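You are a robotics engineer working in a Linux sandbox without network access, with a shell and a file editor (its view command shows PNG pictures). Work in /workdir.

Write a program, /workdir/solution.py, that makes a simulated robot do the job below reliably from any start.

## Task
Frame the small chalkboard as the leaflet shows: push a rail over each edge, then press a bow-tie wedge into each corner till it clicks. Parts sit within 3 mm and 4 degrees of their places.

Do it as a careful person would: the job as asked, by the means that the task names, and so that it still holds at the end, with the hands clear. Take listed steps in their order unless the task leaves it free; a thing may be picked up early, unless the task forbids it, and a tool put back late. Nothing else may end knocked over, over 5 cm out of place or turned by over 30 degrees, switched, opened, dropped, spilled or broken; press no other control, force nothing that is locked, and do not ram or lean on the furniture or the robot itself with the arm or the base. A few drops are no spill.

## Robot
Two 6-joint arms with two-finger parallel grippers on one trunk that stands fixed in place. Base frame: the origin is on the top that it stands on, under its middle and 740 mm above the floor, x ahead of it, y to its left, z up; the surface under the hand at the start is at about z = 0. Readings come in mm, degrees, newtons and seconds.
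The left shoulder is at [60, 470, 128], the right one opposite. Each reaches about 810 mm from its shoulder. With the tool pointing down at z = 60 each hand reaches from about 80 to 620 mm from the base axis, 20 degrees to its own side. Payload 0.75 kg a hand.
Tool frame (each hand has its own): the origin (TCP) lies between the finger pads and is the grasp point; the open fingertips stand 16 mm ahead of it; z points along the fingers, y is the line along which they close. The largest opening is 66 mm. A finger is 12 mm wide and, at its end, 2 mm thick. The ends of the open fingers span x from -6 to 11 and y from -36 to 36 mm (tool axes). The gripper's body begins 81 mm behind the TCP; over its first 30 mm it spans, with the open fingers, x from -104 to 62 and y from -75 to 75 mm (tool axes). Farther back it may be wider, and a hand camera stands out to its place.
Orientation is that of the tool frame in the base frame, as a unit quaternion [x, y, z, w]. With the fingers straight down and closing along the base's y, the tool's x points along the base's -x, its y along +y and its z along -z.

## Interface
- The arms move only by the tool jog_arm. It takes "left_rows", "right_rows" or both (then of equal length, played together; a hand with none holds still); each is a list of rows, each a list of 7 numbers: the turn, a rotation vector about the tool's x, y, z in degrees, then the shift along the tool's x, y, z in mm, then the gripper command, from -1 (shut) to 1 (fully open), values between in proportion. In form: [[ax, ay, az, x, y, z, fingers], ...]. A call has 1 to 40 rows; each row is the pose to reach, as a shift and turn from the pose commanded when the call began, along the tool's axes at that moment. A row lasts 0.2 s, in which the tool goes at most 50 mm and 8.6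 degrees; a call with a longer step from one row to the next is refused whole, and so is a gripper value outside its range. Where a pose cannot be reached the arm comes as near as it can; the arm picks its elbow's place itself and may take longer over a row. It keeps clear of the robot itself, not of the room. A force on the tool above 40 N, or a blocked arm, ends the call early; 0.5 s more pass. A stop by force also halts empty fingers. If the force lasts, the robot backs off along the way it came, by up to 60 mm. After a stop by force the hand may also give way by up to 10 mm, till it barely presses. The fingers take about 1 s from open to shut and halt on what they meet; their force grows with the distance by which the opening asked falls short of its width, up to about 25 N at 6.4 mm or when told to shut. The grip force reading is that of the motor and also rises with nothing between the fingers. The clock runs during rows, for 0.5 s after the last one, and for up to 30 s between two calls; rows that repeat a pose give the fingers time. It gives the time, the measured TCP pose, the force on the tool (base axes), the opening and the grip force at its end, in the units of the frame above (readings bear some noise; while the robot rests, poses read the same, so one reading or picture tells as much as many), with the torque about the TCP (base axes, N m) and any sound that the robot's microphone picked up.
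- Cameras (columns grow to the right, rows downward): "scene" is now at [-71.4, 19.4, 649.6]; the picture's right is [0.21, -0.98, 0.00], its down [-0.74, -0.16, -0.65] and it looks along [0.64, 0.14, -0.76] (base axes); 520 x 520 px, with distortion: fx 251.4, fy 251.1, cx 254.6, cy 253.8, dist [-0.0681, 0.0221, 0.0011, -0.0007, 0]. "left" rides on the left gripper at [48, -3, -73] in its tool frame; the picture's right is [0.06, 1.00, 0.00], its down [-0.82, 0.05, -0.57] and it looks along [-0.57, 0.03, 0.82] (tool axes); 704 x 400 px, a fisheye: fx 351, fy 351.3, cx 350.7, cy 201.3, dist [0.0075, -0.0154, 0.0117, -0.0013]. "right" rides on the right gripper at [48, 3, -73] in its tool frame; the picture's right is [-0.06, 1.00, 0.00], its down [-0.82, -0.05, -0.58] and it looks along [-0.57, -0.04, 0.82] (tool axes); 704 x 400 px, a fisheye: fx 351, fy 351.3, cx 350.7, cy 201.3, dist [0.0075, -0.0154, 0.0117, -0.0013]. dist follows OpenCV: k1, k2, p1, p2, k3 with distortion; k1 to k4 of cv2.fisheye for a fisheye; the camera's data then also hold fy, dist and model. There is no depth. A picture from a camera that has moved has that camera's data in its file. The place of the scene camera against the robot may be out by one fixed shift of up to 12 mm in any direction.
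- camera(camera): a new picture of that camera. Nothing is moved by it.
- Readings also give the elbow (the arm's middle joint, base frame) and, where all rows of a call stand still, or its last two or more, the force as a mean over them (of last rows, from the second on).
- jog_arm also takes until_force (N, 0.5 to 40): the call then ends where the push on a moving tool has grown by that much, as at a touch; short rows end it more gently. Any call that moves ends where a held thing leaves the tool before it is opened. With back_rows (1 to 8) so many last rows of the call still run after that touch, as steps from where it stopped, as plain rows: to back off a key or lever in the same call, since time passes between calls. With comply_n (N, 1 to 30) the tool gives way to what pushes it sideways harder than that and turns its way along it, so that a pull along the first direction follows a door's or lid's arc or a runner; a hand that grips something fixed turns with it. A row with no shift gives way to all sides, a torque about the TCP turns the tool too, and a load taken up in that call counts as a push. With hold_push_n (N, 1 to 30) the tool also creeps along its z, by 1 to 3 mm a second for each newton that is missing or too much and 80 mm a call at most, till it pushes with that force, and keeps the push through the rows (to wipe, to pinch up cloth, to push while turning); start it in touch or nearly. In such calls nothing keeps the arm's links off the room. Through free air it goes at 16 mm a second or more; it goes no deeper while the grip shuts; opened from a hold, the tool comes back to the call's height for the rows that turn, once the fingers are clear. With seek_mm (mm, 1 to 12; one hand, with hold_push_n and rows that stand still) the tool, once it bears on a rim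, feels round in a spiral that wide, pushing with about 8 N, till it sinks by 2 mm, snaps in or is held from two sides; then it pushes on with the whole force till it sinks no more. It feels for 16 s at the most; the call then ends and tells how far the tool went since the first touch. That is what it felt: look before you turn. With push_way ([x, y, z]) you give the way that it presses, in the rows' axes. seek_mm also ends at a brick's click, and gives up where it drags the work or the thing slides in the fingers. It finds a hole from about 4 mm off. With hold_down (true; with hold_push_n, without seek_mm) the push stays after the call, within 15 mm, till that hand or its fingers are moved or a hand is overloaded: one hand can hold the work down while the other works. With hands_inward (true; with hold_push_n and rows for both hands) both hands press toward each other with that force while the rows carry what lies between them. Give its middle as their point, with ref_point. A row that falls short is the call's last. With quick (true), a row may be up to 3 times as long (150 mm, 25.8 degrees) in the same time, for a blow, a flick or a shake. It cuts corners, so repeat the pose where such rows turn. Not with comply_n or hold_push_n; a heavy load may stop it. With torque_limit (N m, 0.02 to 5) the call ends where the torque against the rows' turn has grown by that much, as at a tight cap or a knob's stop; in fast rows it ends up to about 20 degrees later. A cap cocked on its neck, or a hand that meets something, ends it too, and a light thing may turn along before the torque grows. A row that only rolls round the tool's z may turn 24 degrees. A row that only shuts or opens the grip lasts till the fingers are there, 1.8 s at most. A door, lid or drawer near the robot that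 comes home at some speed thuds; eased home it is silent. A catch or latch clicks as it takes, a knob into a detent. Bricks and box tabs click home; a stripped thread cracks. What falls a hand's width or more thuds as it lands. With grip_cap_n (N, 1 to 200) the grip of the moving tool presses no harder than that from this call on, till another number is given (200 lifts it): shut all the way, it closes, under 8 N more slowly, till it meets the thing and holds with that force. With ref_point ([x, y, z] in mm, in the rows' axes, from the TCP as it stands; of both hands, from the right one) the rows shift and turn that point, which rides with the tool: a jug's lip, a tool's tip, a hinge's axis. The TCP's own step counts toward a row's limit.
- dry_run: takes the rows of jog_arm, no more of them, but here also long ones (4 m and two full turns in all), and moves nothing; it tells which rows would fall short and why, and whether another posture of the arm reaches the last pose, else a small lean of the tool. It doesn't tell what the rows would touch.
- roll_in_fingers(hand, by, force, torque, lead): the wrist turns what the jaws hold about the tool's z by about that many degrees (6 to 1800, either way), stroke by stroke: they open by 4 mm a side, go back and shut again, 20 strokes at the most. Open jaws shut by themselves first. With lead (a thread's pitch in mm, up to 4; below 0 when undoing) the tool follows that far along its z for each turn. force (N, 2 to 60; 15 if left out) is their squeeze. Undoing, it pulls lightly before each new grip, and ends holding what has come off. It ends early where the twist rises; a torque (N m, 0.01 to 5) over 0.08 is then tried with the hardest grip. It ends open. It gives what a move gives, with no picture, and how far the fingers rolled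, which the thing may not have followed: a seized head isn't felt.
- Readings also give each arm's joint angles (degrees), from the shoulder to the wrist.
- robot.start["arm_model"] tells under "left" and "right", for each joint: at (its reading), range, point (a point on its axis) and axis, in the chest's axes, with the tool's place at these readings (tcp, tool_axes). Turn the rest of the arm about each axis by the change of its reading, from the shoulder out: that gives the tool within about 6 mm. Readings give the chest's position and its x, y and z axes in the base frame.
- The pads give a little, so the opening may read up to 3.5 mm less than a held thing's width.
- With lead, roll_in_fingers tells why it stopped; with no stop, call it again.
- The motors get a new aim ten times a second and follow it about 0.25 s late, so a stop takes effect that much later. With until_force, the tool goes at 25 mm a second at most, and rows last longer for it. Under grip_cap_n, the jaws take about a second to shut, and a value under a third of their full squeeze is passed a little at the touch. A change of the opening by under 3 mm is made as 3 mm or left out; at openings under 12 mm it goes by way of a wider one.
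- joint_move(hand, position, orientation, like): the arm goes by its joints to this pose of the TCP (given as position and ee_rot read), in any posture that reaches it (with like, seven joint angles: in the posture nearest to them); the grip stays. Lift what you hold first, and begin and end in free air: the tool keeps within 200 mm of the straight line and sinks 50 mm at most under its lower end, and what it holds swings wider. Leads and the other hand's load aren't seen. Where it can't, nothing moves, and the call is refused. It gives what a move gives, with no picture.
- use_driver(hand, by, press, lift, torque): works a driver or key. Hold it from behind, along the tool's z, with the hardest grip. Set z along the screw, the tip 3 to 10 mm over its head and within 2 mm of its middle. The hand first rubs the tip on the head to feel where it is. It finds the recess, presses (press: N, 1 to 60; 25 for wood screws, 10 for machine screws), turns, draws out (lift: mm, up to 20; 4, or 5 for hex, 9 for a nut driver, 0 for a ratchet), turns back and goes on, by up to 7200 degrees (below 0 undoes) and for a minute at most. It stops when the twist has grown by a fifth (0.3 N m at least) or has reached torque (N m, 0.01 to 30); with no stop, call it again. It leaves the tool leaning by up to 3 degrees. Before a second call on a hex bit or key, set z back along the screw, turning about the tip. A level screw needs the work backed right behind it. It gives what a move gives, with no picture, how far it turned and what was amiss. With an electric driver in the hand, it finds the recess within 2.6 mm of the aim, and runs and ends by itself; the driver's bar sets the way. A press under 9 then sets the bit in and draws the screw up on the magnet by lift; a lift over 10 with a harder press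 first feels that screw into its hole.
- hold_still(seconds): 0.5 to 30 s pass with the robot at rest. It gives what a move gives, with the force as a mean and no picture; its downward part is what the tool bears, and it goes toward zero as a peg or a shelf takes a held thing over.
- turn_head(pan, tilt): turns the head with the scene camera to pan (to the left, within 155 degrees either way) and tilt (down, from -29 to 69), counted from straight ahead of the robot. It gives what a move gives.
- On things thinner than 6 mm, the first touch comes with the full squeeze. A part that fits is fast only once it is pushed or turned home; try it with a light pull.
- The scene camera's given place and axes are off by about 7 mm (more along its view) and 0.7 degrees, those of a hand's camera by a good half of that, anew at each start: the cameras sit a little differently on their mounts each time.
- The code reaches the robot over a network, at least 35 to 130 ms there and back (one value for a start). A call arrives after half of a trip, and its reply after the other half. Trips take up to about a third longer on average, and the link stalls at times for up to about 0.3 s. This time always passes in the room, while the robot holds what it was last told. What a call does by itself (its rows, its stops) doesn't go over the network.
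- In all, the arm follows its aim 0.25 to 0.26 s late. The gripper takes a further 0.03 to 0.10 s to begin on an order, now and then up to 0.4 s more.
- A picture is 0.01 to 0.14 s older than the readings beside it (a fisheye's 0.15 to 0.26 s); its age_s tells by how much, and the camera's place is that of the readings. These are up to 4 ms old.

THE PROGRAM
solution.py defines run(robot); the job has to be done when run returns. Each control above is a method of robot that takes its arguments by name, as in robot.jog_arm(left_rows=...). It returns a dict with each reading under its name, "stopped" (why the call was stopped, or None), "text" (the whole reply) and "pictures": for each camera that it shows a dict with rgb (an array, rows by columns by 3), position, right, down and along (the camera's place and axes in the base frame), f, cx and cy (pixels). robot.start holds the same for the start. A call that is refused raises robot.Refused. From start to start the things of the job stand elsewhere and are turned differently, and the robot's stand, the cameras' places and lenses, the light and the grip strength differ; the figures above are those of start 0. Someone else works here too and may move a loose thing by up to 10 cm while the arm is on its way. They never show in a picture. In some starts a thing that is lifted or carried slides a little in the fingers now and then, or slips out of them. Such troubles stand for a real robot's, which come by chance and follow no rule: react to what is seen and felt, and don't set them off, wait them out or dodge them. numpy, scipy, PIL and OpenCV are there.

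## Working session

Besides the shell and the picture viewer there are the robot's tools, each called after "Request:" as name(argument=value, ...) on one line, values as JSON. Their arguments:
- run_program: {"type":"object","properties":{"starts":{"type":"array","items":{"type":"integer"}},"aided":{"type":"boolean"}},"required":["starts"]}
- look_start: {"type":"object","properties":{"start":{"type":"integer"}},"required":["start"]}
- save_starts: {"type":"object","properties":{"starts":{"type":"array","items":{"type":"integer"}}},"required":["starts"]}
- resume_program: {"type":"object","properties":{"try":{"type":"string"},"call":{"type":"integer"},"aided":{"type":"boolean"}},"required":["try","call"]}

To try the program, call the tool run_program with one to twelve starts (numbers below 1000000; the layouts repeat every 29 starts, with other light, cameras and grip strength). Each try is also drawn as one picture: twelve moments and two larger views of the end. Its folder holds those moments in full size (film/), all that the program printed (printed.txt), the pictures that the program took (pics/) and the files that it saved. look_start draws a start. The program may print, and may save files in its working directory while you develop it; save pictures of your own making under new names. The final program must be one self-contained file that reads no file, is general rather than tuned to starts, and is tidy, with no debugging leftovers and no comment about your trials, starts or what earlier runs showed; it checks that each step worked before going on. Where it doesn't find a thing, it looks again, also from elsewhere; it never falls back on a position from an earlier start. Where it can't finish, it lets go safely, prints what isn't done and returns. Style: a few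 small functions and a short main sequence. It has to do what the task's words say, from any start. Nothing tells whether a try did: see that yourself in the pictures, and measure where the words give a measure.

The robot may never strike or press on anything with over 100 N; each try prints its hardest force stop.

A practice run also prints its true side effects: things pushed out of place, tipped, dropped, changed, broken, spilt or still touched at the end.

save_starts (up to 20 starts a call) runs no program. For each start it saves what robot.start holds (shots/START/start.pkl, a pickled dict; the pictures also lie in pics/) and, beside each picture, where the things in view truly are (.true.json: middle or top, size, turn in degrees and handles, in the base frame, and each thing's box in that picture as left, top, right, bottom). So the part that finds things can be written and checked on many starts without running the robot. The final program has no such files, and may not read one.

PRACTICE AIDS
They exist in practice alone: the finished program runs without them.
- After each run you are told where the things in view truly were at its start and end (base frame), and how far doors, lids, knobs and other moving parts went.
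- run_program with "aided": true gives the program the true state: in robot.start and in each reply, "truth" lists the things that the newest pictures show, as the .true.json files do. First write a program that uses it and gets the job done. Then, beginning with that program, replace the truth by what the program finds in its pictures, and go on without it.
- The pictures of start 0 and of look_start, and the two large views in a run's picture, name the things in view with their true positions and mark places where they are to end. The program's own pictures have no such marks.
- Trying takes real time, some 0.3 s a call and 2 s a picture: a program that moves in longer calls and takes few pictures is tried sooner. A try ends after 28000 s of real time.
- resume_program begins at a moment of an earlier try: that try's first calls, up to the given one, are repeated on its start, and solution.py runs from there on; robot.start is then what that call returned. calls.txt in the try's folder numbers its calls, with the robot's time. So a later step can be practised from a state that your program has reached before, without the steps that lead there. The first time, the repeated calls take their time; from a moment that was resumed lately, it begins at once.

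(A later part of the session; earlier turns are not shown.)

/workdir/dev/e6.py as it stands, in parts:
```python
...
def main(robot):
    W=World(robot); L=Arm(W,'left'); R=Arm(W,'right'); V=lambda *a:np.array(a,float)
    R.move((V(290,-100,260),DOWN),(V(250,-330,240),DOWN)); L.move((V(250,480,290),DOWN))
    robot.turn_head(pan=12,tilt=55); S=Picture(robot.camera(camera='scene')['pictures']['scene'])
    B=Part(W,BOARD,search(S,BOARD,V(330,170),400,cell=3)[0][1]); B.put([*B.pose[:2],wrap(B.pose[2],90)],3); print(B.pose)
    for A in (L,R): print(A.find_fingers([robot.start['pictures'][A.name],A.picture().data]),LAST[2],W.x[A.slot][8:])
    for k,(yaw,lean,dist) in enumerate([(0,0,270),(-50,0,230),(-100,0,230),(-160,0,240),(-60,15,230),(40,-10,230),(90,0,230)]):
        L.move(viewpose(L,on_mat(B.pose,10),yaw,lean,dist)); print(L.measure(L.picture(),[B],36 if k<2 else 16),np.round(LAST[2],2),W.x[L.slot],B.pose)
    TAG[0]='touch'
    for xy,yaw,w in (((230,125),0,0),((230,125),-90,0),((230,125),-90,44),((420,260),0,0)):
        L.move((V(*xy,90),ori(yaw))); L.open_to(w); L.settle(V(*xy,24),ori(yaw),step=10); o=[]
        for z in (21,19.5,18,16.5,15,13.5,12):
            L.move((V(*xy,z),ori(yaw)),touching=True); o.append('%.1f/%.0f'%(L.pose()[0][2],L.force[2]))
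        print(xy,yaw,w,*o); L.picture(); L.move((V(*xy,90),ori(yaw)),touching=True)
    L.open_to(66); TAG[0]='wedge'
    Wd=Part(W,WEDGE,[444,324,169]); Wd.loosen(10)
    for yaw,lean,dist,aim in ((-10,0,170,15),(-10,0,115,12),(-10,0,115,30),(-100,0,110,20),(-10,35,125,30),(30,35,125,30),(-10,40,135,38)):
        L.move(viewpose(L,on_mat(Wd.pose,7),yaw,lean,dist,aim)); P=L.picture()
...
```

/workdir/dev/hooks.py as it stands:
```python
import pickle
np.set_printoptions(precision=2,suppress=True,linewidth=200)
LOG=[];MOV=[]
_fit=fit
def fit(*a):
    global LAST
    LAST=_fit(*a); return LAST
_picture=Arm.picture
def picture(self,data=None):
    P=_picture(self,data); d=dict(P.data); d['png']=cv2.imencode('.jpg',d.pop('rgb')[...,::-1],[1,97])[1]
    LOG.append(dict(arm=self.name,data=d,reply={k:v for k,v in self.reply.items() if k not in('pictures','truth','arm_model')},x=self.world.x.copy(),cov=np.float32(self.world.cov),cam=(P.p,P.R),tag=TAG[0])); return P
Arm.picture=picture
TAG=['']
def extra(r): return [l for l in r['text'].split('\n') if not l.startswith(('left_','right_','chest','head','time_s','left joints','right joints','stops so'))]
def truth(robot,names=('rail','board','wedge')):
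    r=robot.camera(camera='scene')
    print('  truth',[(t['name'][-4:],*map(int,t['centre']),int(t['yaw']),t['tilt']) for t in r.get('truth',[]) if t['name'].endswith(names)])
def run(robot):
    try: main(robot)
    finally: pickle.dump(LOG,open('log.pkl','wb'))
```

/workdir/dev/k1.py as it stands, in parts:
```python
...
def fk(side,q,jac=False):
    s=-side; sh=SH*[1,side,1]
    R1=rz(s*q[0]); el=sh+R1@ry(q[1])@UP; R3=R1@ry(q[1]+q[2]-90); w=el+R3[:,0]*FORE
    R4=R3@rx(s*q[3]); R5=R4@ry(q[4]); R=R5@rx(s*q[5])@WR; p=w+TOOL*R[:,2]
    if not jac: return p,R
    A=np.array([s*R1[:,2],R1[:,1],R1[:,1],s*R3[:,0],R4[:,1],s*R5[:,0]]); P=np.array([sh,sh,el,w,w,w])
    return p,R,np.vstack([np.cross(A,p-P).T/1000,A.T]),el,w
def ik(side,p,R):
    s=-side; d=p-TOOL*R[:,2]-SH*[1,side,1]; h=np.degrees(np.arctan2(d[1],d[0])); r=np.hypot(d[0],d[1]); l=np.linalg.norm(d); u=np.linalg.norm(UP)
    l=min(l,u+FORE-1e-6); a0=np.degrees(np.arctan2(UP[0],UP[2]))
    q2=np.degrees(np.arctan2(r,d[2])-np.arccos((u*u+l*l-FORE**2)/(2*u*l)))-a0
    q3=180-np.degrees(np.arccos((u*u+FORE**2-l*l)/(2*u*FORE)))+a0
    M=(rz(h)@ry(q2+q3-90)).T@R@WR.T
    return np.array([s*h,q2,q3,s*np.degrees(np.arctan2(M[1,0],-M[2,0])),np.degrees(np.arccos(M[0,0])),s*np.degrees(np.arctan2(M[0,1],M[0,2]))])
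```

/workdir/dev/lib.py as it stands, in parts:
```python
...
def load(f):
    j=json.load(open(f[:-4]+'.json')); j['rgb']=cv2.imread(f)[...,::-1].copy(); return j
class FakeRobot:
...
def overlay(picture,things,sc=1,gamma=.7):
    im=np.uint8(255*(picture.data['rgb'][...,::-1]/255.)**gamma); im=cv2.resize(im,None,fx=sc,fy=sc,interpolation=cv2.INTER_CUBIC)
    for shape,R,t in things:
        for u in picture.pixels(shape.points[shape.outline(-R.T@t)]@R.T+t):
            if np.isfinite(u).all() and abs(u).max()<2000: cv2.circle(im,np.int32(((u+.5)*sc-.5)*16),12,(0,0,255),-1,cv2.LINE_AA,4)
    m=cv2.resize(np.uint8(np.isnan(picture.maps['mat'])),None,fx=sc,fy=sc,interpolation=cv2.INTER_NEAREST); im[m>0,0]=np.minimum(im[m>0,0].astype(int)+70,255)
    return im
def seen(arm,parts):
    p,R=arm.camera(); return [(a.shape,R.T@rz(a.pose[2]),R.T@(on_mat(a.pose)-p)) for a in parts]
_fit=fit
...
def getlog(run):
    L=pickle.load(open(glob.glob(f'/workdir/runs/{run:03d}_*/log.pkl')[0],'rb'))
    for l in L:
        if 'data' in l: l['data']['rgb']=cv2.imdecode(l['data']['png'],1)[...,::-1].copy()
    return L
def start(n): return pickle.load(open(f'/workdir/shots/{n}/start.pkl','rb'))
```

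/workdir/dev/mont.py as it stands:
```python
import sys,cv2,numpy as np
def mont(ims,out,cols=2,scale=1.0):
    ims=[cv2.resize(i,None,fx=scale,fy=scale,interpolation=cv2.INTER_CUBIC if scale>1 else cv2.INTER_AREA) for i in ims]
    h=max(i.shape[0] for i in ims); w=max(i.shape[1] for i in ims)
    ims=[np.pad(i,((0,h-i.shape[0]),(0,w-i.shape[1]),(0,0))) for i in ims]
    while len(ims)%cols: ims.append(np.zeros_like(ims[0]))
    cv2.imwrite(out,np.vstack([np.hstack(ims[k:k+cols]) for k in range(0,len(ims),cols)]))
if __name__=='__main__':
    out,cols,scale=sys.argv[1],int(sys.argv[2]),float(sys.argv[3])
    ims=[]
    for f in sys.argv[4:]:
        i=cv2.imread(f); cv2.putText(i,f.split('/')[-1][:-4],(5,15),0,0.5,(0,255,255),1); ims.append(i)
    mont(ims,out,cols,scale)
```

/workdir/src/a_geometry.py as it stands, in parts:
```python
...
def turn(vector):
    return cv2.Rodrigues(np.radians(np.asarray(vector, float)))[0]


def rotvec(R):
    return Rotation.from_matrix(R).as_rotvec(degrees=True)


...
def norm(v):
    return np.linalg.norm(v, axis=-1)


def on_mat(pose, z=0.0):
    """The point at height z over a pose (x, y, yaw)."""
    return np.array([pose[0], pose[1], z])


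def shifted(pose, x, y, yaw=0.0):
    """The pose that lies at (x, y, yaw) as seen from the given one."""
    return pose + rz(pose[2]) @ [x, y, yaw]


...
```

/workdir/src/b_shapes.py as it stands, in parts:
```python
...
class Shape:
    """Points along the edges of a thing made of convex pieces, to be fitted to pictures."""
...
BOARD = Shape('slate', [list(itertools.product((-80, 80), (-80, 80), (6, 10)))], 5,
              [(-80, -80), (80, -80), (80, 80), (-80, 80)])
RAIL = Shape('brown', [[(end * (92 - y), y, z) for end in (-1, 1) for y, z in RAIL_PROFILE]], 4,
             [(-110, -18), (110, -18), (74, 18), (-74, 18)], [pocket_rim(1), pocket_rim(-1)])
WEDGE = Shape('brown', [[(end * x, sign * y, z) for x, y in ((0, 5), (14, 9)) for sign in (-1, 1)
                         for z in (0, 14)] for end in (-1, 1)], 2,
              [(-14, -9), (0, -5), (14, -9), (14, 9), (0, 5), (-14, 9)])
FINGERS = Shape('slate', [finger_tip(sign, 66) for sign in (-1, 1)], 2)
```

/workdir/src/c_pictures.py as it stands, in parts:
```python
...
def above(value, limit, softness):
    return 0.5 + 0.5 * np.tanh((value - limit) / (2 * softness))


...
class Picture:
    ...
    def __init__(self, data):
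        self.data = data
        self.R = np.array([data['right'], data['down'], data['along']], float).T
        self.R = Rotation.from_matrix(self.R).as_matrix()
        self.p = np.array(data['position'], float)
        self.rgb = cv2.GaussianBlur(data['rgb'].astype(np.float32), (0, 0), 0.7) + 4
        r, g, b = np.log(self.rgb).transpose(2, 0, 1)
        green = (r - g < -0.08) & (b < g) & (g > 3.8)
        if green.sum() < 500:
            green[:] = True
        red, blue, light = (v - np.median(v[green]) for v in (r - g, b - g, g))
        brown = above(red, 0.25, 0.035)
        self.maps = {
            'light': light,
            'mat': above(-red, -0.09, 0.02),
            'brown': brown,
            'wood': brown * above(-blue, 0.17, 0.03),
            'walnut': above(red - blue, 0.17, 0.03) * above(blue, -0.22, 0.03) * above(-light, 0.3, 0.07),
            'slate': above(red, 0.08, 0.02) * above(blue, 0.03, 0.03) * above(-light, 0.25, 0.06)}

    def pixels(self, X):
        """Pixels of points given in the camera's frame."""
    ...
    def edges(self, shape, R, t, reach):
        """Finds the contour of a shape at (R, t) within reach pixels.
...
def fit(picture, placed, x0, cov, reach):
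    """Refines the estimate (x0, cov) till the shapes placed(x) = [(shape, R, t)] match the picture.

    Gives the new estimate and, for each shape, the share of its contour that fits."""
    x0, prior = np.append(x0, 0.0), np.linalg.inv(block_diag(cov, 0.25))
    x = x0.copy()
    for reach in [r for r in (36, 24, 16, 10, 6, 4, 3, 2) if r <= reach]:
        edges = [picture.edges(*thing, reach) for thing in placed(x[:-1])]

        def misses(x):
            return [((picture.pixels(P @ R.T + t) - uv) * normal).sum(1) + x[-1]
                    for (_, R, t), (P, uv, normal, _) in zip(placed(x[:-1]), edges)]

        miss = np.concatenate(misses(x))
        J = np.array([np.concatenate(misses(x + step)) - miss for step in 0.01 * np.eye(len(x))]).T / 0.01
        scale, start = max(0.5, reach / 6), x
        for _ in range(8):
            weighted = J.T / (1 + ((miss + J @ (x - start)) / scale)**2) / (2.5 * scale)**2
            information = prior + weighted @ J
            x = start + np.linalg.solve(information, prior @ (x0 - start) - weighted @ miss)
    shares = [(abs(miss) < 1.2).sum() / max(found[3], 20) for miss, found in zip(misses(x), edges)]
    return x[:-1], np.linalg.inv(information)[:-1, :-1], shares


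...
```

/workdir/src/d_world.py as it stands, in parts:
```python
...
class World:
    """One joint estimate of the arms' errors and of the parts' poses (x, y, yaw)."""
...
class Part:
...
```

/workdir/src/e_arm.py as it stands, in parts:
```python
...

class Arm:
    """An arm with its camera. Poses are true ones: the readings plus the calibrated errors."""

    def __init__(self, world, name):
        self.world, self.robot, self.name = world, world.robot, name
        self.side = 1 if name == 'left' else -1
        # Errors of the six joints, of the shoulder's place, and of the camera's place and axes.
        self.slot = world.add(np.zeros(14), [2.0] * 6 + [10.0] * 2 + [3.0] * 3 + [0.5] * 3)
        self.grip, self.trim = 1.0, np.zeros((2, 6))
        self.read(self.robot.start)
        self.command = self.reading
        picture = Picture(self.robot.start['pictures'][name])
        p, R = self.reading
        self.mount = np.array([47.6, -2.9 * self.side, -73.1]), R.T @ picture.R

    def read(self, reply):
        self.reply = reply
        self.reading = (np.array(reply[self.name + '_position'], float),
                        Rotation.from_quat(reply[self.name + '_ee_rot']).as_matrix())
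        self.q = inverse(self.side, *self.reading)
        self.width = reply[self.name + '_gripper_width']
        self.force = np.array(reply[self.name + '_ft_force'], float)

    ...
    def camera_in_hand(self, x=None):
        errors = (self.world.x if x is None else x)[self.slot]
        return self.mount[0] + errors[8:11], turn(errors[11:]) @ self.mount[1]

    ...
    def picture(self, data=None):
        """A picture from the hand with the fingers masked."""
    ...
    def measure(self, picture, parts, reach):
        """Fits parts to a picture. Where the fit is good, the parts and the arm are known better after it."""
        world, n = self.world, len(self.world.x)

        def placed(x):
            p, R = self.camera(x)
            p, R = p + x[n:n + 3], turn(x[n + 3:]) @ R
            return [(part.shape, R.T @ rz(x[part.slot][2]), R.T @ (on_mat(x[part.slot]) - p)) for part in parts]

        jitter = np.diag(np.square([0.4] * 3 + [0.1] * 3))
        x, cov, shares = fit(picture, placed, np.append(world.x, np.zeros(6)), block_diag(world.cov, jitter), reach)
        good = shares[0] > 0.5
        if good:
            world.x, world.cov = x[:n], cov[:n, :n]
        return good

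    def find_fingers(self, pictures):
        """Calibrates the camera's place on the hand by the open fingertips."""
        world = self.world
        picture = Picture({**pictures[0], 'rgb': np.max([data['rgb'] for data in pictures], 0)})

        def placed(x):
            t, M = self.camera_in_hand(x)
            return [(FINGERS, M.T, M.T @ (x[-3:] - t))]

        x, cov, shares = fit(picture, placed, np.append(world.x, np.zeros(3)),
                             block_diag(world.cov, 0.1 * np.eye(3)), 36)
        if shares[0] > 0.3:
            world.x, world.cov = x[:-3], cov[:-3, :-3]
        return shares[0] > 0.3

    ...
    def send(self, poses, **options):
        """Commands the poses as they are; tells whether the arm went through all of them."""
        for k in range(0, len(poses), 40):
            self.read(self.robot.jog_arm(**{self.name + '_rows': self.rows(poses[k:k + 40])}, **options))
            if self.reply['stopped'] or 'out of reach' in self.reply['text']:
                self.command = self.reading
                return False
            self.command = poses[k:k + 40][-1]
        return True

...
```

View /workdir/dev/m1.png

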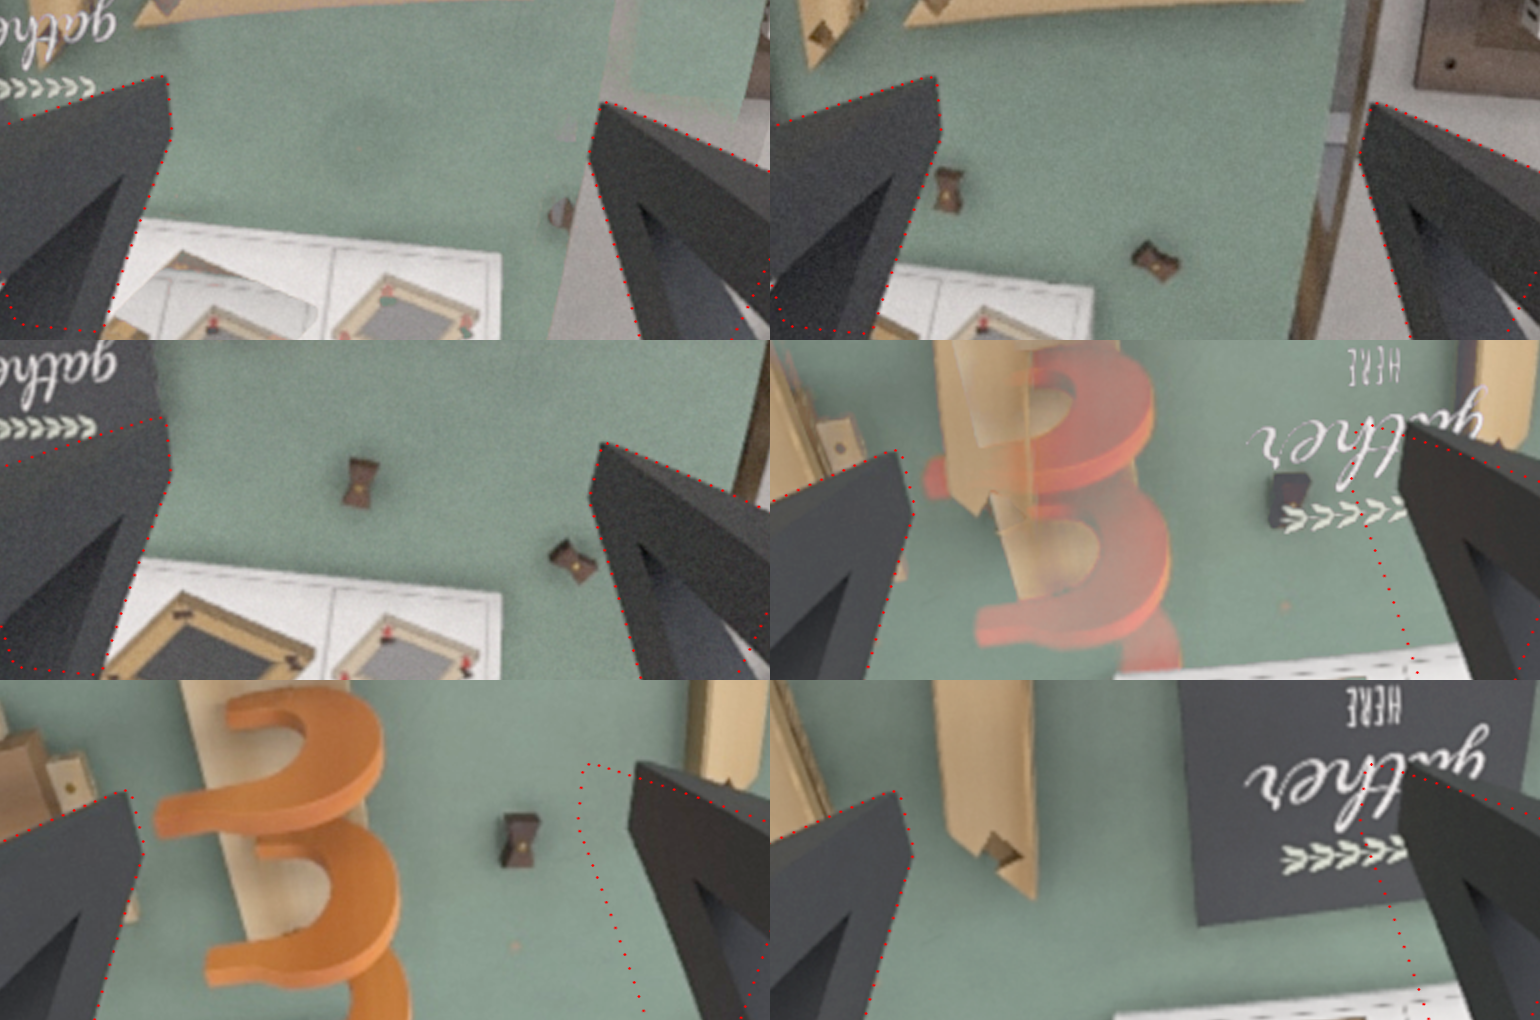

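```bash
cd /workdir/src; python3 - <<'EOF'
s=open('c_pictures.py').read()
s=s.replace("/ scale)**2) / (2.5 * scale)**2","/ scale)**2) / max(1.25, scale)**2")
s=s.replace("""            'brown': brown,
""","""            'dark': above(-light, 0.3, 0.06),
            'brown': brown,
""")
open('c_pictures.py','w').write(s)
s=open('b_shapes.py').read()
s=s.replace("FINGERS = Shape('slate'","FINGERS = Shape('dark'")
open('b_shapes.py','w').write(s)
s=open('e_arm.py').read()
s=s.replace("[3.0] * 3 + [0.5] * 3","[3.0, 3.0, 7.0] + [0.5] * 3")
s=s.replace("return self.mount[0] + errors[8:11], turn(errors[11:]) @ self.mount[1]","t, M = self.mount\n        return t + M @ errors[8:11], M @ turn(errors[11:])")
s=s.replace("shares[0] > 0.3","shares[0] > 0.5")
s=s.replace('''        for k in range(0, len(poses), 40):
''','''        poses = list(short_steps([self.command] + poses))
        for k in range(0, len(poses), 40):
''')
s=s.replace('''class Arm:
''','''def short_steps(poses):
    """The poses after the first, with more put in where a step is too long for one row."""
    for (p0, R0), (p1, R1) in zip(poses, poses[1:]):
        spin = rotvec(R1 @ R0.T)
        n = int(max(norm(p1 - p0) / 48, norm(spin) / 8.3)) + 1
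        yield from ((p0 + (p1 - p0) * k, turn(spin * k) @ R0) for k in np.arange(1, n + 1) / n)


class Arm:
''')
open('e_arm.py','w').write(s)
EOF
cd ../dev; cat > t17.py <<'EOF'
from lib import *
import lib
X=[]
for s in range(29):
  st=start(s); o=''
  for nm in ('left','right'):
    W=World(FakeRobot(st)); A=Arm(W,nm); A.find_fingers([st['pictures'][nm]]); o+='%.2f %-24s'%(lib.LAST[2][0],lib.LAST[0][8:11].round(1))
    if lib.LAST[2][0]>.5: X.append(lib.LAST[0][8:11])
  print(s,o)
print(np.mean(X,0),np.std(X,0),len(X))
EOF
python3 t17.py
```

```text
0 0.50 [-1.5  0.3 -4.9]        0.57 [-1.1 -3.2 10.6]        
1 0.59 [-2.6  1.5  9.2]        0.53 [ 2.1  4.  -1.4]        
2 0.60 [-0.7  1.1 -5.9]        0.53 [ 0.1 -4.   3.5]        
3 0.61 [-3.4 -1.8 -1.2]        0.53 [-4.7 -6.9 -4.8]        
4 0.60 [ 0.9 -2.2  5.1]        0.47 [ 1.7 -4.8 -1.8]        
5 0.65 [ 2.3 -1.1 -1.8]        0.58 [-0.7 -2.7 -5.1]        
6 0.56 [ 0.3  1.  -0.2]        0.51 [3.9 2.4 6.4]           
7 0.57 [ 3.3 -0.5  4.4]        0.47 [-4.1 -0.3  9.5]        
8 0.48 [-2.2 -4.4  5. ]        0.61 [ 0.5 -5.7 -8.5]        
9 0.65 [-1.1  3.4  5.3]        0.47 [0.  1.2 6.2]           
10 0.55 [-0.6 -2.5  0.1]        0.43 [ 2.7  2.9 -1.9]        
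11 0.52 [1.4 0.7 3.2]           0.47 [ 1.1 -3.2  7.2]        
12 0.50 [-1.8 -1.  -1.6]        0.65 [ 1.5 -2.7 -1.8]        
13 0.49 [1.3 0.9 0.9]           0.55 [-1.1  1.8 -4.1]        
14 0.56 [-2.8  1.6  2.4]        0.45 [-0.3 -0.  -1.2]        
15 0.65 [-3.4  2.1  1.6]        0.53 [ 0.1 -3.5 -1. ]        
16 0.42 [ 0.4 -2.3  2.7]        0.48 [ 2.  -0.1 -1.3]        
17 0.53 [ 0.5 -2.5 -2.1]        0.44 [ 1.3  1.2 -7.1]        
18 0.60 [-1.7 -2.9  3.9]        0.49 [-1.9 -0.7  7.1]        
19 0.57 [-1.2 -0.2  1.2]        0.51 [-1.5 -0.6  0.9]        
20 0.61 [ 0.3 -5.   2.5]        0.48 [ 4.8  0.6 -1.3]        
21 0.54 [1.9 1.7 1.1]           0.52 [-0.5 -4.   1.4]        
22 0.63 [ 3.1 -0.2 -1.6]        0.59 [ 2.2  3.8 -3.4]        
23 0.65 [-1.2 -1.7 -3.4]        0.43 [1.1 1.5 6.4]           
24 0.51 [-5.3 -6.1 -0.3]        0.47 [ 1.6 -1.7  9.2]        
25 0.55 [-1.8  1.5 -2.3]        0.65 [ 0.7 -3.8 -1.9]        
26 0.66 [1.6 0.1 2.1]           0.43 [ 1.4 -6.2 -0.6]        
27 0.55 [ 1.   1.  -2.5]        0.46 [ 3.5 -3.   2.1]        
28 0.47 [-3.5  2.9 14.1]        0.45 [4.5 1.6 8.9]           
[-0.2  -0.97  0.31] [2.13 2.81 4.02] 37
```

```bash
cd /workdir; python3 - <<'EOF'
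s=open('src/e_arm.py').read()
s=s.replace("""        if shares[0] > 0.5:
            world.x, world.cov = x[:-3], cov[:-3, :-3]
        return shares[0] > 0.5""","""        if shares[0] > 0.4:
            world.x, world.cov = x[:-3], cov[:-3, :-3]
        return shares[0] > 0.4""")
open('src/e_arm.py','w').write(s)
s=open('dev/e6.py').read()
s=s.replace("(((230,125),0,0),((230,125),-90,0),((230,125),-90,44),((420,260),0,0))","()")
open('dev/e6.py','w').write(s)
EOF
cat src/[a-y]_*.py dev/hooks.py dev/e6.py > solution.py
```

```text
(no output)
```

Request:
run_program(starts=[0])

```text
start 0: the program ran to its end; ended at 173 s after 73 calls; force stops 0; side effects: none; picture: runs/010_start0/film.png
truly, at the start (base frame, mm): grooved frame rail middle [298.0, 423.0, 11.0], turned 96.0 degrees; grooved frame rail middle [296.0, -28.0, 11.0], turned 172.0 degrees; grooved frame rail middle [292.0, -134.0, 11.0], turned 3.0 degrees; grooved frame rail middle [245.0, 272.0, 11.0], turned -3.0 degrees; bow-tie wedge middle [491.0, 461.0, 7.0], turned 8.0 degrees; bow-tie wedge middle [444.0, 324.0, 7.0], turned 124.0 degrees; bow-tie wedge middle [229.0, -227.0, 7.0], turned -60.0 degrees; bow-tie wedge middle [399.0, -242.0, 7.0], turned -50.0 degrees; small lettered chalkboard middle [360.0, 125.0, 8.0], turned -90.0 degrees; frame leaflet middle [605.0, 202.0, 133.0], turned -93.0 degrees; pumpkin rib middle [300.0, -349.0, 67.0], turned 90.0 degrees; pumpkin rib middle [365.0, -349.0, 67.0], turned 90.0 degrees; pumpkin rib middle [430.0, -349.0, 67.0], turned 90.0 degrees; lantern roof middle [285.0, 672.0, 34.0], turned -88.0 degrees
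truly, at the end (base frame, mm): grooved frame rail middle [298.0, 423.0, 11.0], turned 96.0 degrees; grooved frame rail middle [296.0, -28.0, 11.0], turned 172.0 degrees; grooved frame rail middle [292.0, -134.0, 11.0], turned 3.0 degrees; grooved frame rail middle [245.0, 272.0, 11.0], turned -3.0 degrees; bow-tie wedge middle [491.0, 461.0, 7.0], turned 8.0 degrees; bow-tie wedge middle [444.0, 324.0, 7.0], turned 124.0 degrees; small lettered chalkboard middle [360.0, 125.0, 8.0], turned -90.0 degrees; pumpkin rib middle [300.0, -349.0, 67.0], turned 90.0 degrees; pumpkin rib middle [365.0, -349.0, 67.0], turned 90.0 degrees; pumpkin rib middle [430.0, -349.0, 67.0], turned 90.0 degrees; frame leaflet middle [605.0, 202.0, 133.0], turned -93.0 degrees
[366. 122.   0.]
True [np.float64(0.6379310344827587)] [-1.57  0.32 -5.13 -0.02 -0.01 -0.14]
True [np.float64(0.6206896551724138)] [-1.17 -3.2  10.53  0.11 -0.21  0.28]
True [1.02] [-0.46  0.01 -0.32  3.57 -0.15 -1.35  6.15  2.28 -1.37  0.48 -5.13  0.07 -0.11 -0.15] [365.45 121.79   0.86]
True [1.] [-1.01 -0.14 -0.08  3.83 -0.09 -2.37  4.78  1.17 -0.98  0.34 -5.16 -0.01 -0.34 -0.18] [365.57 121.89   0.27]
True [1.03] [-1.17 -0.2  -0.    4.09 -0.12 -2.65  4.91  1.24 -1.15  0.17 -5.18 -0.11 -0.25 -0.17] [365.56 121.89   0.21]
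True [0.91] [-1.26 -0.08 -0.19  4.15  0.04 -2.83  4.8   1.2  -1.12  0.09 -5.23 -0.14 -0.28 -0.17] [365.57 121.89   0.12]
True [0.86] [-1.27 -0.25  0.08  4.11 -0.07 -2.89  5.    0.51 -1.1   0.12 -5.29 -0.13 -0.28 -0.17] [365.55 121.95   0.07]
True [0.98] [-1.27 -0.3   0.16  4.09 -0.11 -2.9   5.22  0.48 -1.09  0.12 -5.3  -0.17 -0.3  -0.17] [365.53 121.96   0.04]
True [1.02] [-1.26 -0.22  0.07  4.07 -0.07 -2.88  4.99  0.59 -1.09  0.08 -5.33 -0.19 -0.29 -0.17] [365.55 121.95   0.04]
True [0.69] [448.83 322.32 169.54]
True [0.7] [448.82 322.26 169.46]
False [0.48] [448.82 322.26 169.46]
False [0.46] [448.82 322.26 169.46]
False [0.43] [448.82 322.26 169.46]
False [0.38] [448.82 322.26 169.46]
False [0.26] [448.82 322.26 169.46]
True [0.72] [250.38 269.95 357.3 ]
True [0.72] [250.28 269.64 357.26]
True [0.62] [250.16 269.73 357.26]
True [0.53] [250.27 269.64 357.19]
True [0.77] [250.22 269.5  357.23]
True [0.84] [250.22 269.59 357.17]
True
True [1.] [-0.44 -0.93  0.51  2.62 -4.06  1.5  -2.8  -9.05 -1.31 -3.37 10.54 -0.   -0.13  0.3 ] [365.41 122.78  -0.02]
True
True [1.01] [ 0.39 -0.57  1.21  1.07 -5.32  3.1  -2.54 -5.74 -1.19 -3.38 10.4  -0.05 -0.19  0.3 ] [365.34 122.67  -0.05]
True
True [0.97] [-0.23 -0.65  1.36  1.37 -5.47  2.29 -6.07 -5.13 -1.54 -3.62 10.39 -0.21  0.06  0.34] [365.85 122.71   0.15]
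```

```bash
cd /workdir/dev; cat >> lib.py <<'EOF'
def restore(l,n=0,x=None):
    """world, arm and picture as they were at a log entry"""
    W=World(FakeRobot(start(n%29))); A=dict(left=Arm(W,'left'),right=Arm(W,'right'))[l['arm']]
    W.x=(l['x'] if x is None else x).copy(); W.cov=np.float64(l['cov']); A.read(l['reply']); return W,A,A.picture(l['data'])
def part_at(W,k,shape):
    p=Part.__new__(Part); p.world,p.shape,p.slot=W,shape,slice(28+3*k,31+3*k); return p
EOF
cat > t18.py <<'EOF'
from lib import *
from mont import mont
L=getlog(10); ims=[]
for l in L:
    if l['tag']=='hand': ims.append(np.uint8(255*(l['data']['rgb'][...,::-1]/255.)**.6))
mont(ims,'m1.png',2); ims=[]
for l in L:
    if l['tag'] in('wedge','rail'):
        W,A,P=restore(l,x=L[-1]['x']); p=part_at(W,1 if l['tag']=='wedge' else 2,WEDGE if l['tag']=='wedge' else RAIL)
        th=seen(A,[p]); im=overlay(P,th,4); _,R,t=th[0]
        if p.shape is RAIL: t=min([t+R@[e,0,18] for e in(-92,92)],key=lambda v:norm(v-[0,-20,110]))
        else: t=t+R@[0,0,7]
        u=np.int32(P.pixels(t)*4); im=np.pad(im,((300,300),(300,300),(0,0)))
        ims.append(im[max(0,u[1]+50):u[1]+550,max(0,u[0]+50):u[0]+550])
mont(ims[1:7]+ims[8:],'m2.png',4,.9)
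EOF
python3 t18.py
```

```text
(no output)
```

View /workdir/dev/m1.png

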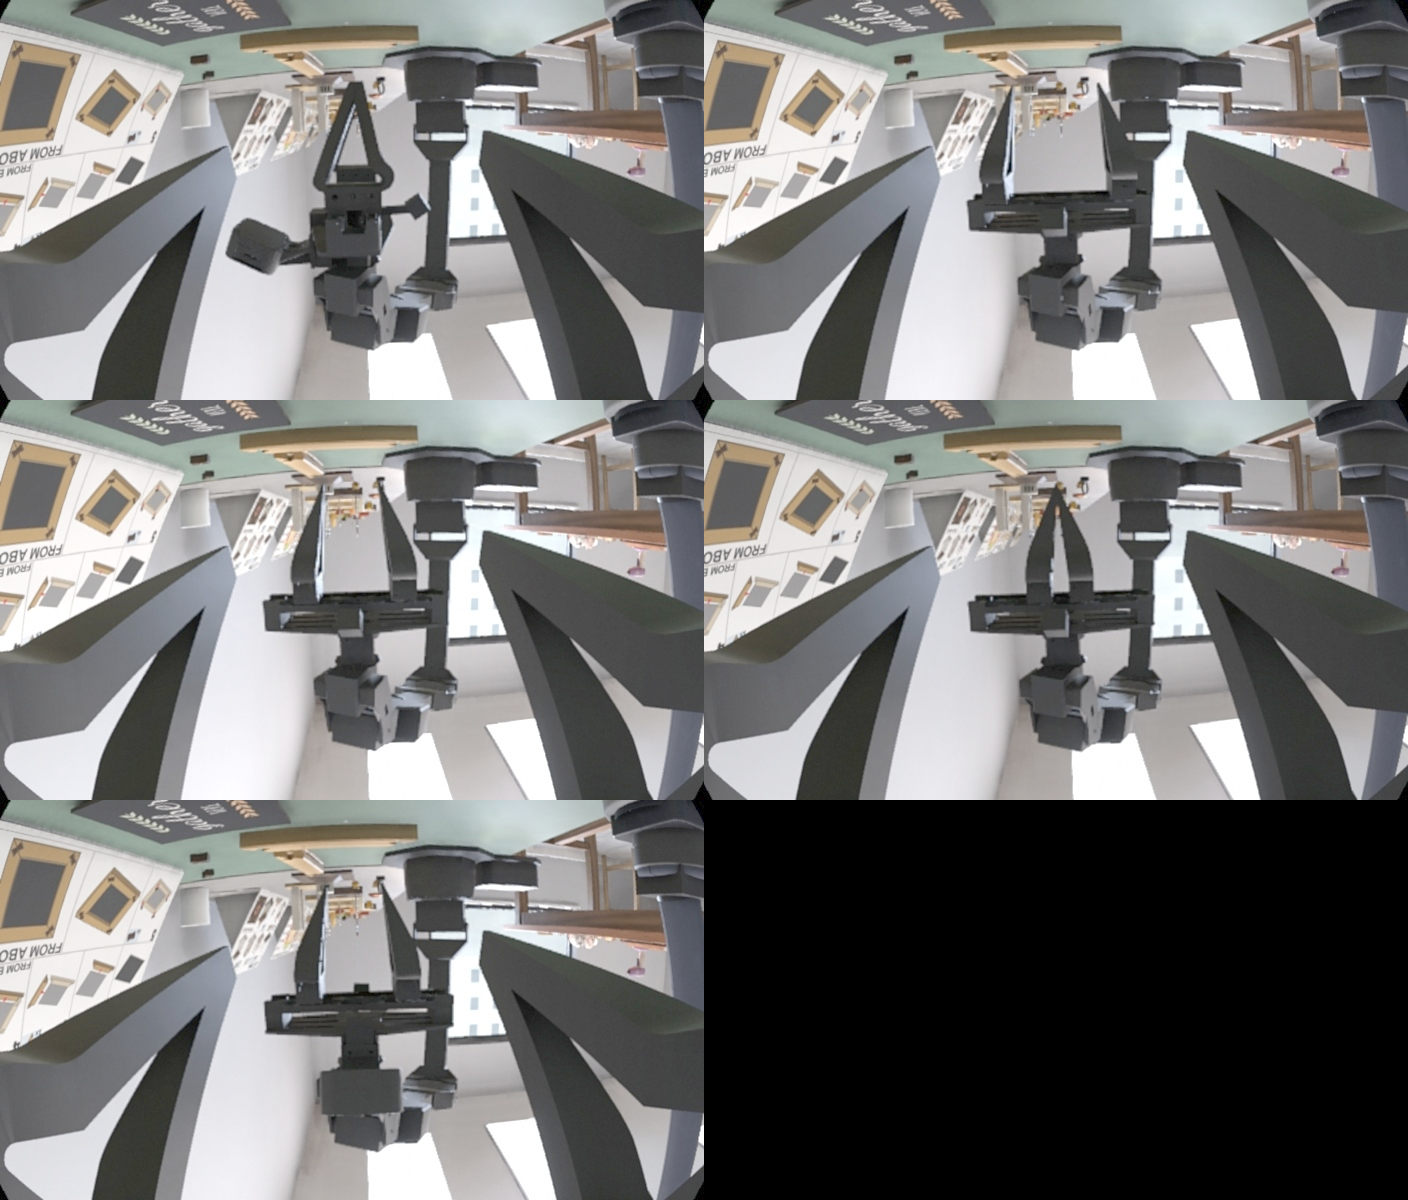

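View /workdir/dev/m2.png

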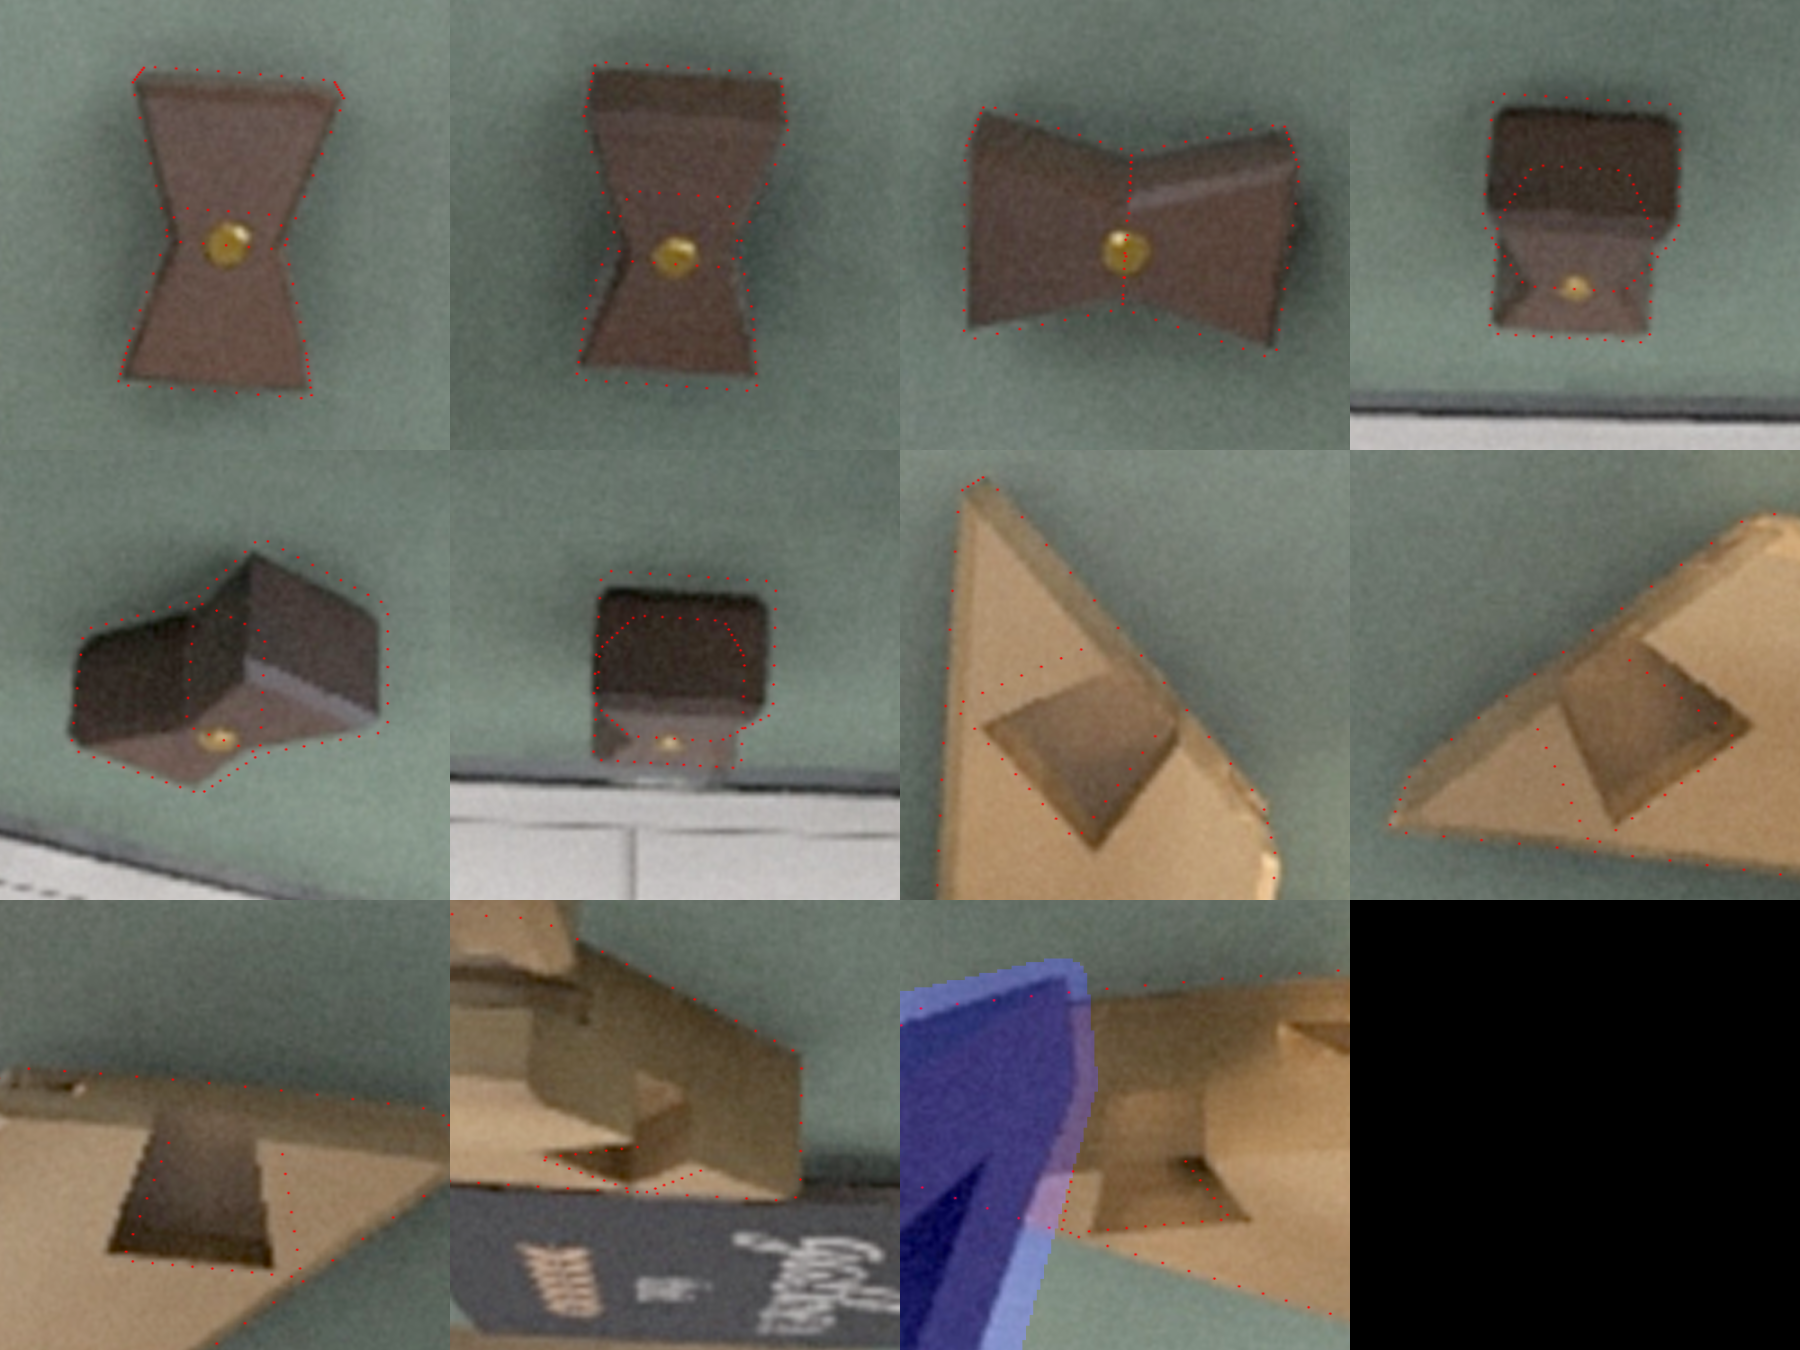

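```bash
cd /workdir/dev; cat > t19.py <<'EOF'
from lib import *
import lib
from scipy.optimize import minimize
L=getlog(10)
def wedge(a,w0,w1,ct,cb,H):
    k=(w1-w0)/a; s=np.hypot(1,k)
    return Shape('brown',[[(e*x,sg*(w0+k*x-c*s),z) for z,c in((0,cb),(cb,0),(H-ct,0),(H,ct)) for x in(0,a-c) for sg in(-1,1)] for e in(-1,1)],1,WEDGE.footprint)
def rail(off,w0,w1,a,ci,co):
    def rim(e): return [[e*x,y,22] for x,y,_ in (shifted(np.array([92.,0,135]),u+off,v) for u,v in [(w0,0),(w1,a),(-w1,a),(-w0,0)])]
    prof=[(-18,0),(18,0),(18,22-ci),(18-ci,22),(-18+co,22),(-18,22-co)]
    return Shape('brown',[[(e*(92-y),y,z) for e in(-1,1) for y,z in prof]],2,RAIL.footprint,[rim(1),rim(-1)])
for tag,make,p0,k,sel in (('wedge',wedge,[14,5,9,1,1,14],1,slice(0,6)),('rail',rail,[2.8,5.3,9.3,14.3,3,1.5],2,slice(0,6))):
    S=[restore(l,x=L[-1]['x']) for l in L if l['tag']==tag][sel]
    def cost(p,show=False):
        sh=make(*p); tot=0
        for W,A,P in S:
            pt=part_at(W,k,sh); (_,R,t),=seen(A,[pt])
            pl=lambda x:[(sh,turn(x[3:])@R,t+x[:3])]
            x,_,shares=_fit(P,pl,np.zeros(6),np.diag([.7,.7,.4,.1,.1,.2])**2,4)
            (_,R,t),=pl(x); Q,uv,n,iv=P.edges(sh,R,t,3); m=((P.pixels(Q@R.T+t)-uv)*n).sum(1)
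            tot+=np.minimum(m*m,1).mean()
            if show: print('   ',x,np.round(shares,2),len(m),np.median(m).round(2),np.sqrt(np.minimum(m*m,1).mean()).round(2))
        return tot
    from lib import _fit
    r=minimize(cost,p0,method='Nelder-Mead',options=dict(maxfev=260,initial_simplex=np.vstack([p0,np.array(p0)+.4*np.eye(6)])))
    print(tag,r.x,r.fun,cost(p0)); cost(r.x,True)
EOF
time python3 t19.py
```

```text
wedge [13.88  4.87  8.94  1.29  1.43 13.73] 1.37826881786197 2.745660432413163
    [ 0.1  -0.19 -0.03  0.    0.    0.01] [0.76] 115 -0.08 0.49
    [-0.04  0.26 -0.04  0.   -0.    0.02] [0.71] 102 -0.0 0.45
    [ 0.   -0.2   0.06  0.01  0.   -0.01] [0.6] 117 0.35 0.66
    [ 0.07 -0.04 -0.16 -0.01 -0.   -0.  ] [0.58] 82 0.19 0.5
    [ 0.07  0.24  0.01 -0.    0.    0.01] [0.57] 76 -0.05 0.31
    [-0.54  0.33  0.04 -0.    0.   -0.01] [0.48] 64 -0.07 0.39
rail [ 2.8   5.23  9.16 14.13  2.26  2.19] 1.0832442171182577 1.280093693688563
    [ 0.58  0.02  0.03  0.01 -0.   -0.01] [0.88] 253 0.1 0.45
    [ 0.06 -0.1   0.09  0.04 -0.    0.08] [0.84] 259 -0.08 0.35
    [-0.1   0.2   0.13 -0.01 -0.02  0.1 ] [0.76] 230 0.21 0.48
    [ 0.29 -0.21 -0.01 -0.   -0.02  0.08] [0.63] 85 -0.04 0.45
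    [ 0.02 -0.05  0.21 -0.    0.    0.07] [0.81] 112 -0.15 0.44
    [-0.29  0.77  0.3   0.01 -0.1   0.05] [0.96] 233 -0.05 0.36
real	0m17.991s
user	0m17.869s
sys	0m0.259s
```

```bash
cd /workdir/dev; cat > t20.py <<'EOF'
from k1 import *
np.set_printoptions(suppress=True,linewidth=190,precision=2)
MOV,st=pickle.load(open(f'../runs/007_start0/mov.pkl','rb'))
T=[];D=[]
for n,tag,cp,cR,r in MOV:
    if n!='left' or r['stopped'] or tag in('hs','hp','up','jm','uf'): continue
    qc=ik(1,cp,cR); q=ik(1,np.array(r[n+'_position']),Rot.from_quat(r[n+'_ee_rot']).as_matrix())
    J=fk(1,q,True)[2]; tau=J.T@np.r_[r['left_ft_force'],r['left_moment']]; T.append(tau); D.append(q-qc)
    if tag[0]=='z': print(tag,q-qc,tau,r['left_ft_force'])
T=np.array(T);D=np.array(D)
for j in range(6): print(j,np.polyfit(D[:,j],T[:,j],1),np.corrcoef(D[:,j],T[:,j])[0,1])
EOF
python3 t20.py
cat > t21.py <<'EOF'
from lib import *
from mont import mont
L=getlog(10); ims=[]
for k in (2,3,6,7):
    W,A,P=restore(L[k],x=L[-1]['x']); B=part_at(W,0,BOARD).pose; im=P.data['rgb'][...,::-1].copy(); im=cv2.resize(im,None,fx=1.5,fy=1.5)
    c=B+[245,77,-3]
    for z in (0,50,100,150):
        pts=np.array([on_mat(shifted(c,-96.5+z*.51,y),z) for y in np.arange(-210,211,10)])
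        for u in P.pixels((pts-P.p)@P.R): cv2.circle(im,np.int32((u+.5)*1.5),1,(0,0,255),-1)
    ims.append(im)
mont(ims,'m1.png',2,.9)
EOF
python3 t21.py
```

```text
z30 [ 0.02  0.06 -0.28 -0.23  0.39  0.14] [ 0.06 -0.89 -0.91  0.03 -0.11  0.01] [0.3, -1.3, 2.3]
z20 [-0.06  0.08 -0.36 -0.1   0.5   0.  ] [-0.16 -1.14 -0.9  -0.05 -0.03 -0.01] [0.7, -0.6, 3.0]
z10 [ 0.01 -0.64 -0.47 -0.18  1.18  0.12] [-0.36 -8.48 -3.   -0.15  1.66 -0.01] [-1.5, 6.6, 24.1]
z-10 [ 0.03 -3.17 -1.02 -0.05  3.32  0.18] [-0.28 -6.71 -2.4  -0.12  1.32  0.01] [-1.2, 5.1, 19.2]
z-30 [-0.08 -5.84 -1.53  0.23  5.59  0.01] [-0.17 -6.05 -1.98 -0.09  1.28 -0.  ] [-1.5, 5.2, 17.4]
z-50 [-0.05 -8.68 -1.61  0.5   7.62 -0.02] [-0.47 -5.23 -1.35 -0.18  1.37  0.03] [-1.0, 5.8, 15.5]
z-30 [-0.06 -8.16 -2.11  0.51  8.84 -0.  ] [-0.06  1.2   0.62  0.   -0.17  0.03] [0.2, -0.3, -3.4]
z0 [-0.12 -7.47 -3.03  0.61  9.12 -0.19] [-0.02  1.23  0.84  0.01 -0.11 -0.01] [0.0, 0.2, -3.5]
z30 [-0.14 -6.56 -4.05  0.58  9.22 -0.15] [-0.19  1.56  1.04 -0.05 -0.17 -0.01] [0.5, 0.1, -4.4]
z60 [-0.17 -5.79 -4.95  0.6   9.24 -0.02] [ 0.31  1.63  1.4   0.15  0.04 -0.01] [-1.0, 0.5, -4.5]
0 [ 0.45 -0.  ] 0.3378841854203849
1 [ 0.16 -0.42] 0.2204093609630852
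2 [ 0.24 -0.07] 0.16281964721858797
3 [ 0.03 -0.  ] 0.06342977902877169
4 [0.02 0.13] 0.03676011309031937
5 [ 0.05 -0.  ] 0.37844495441165843
```

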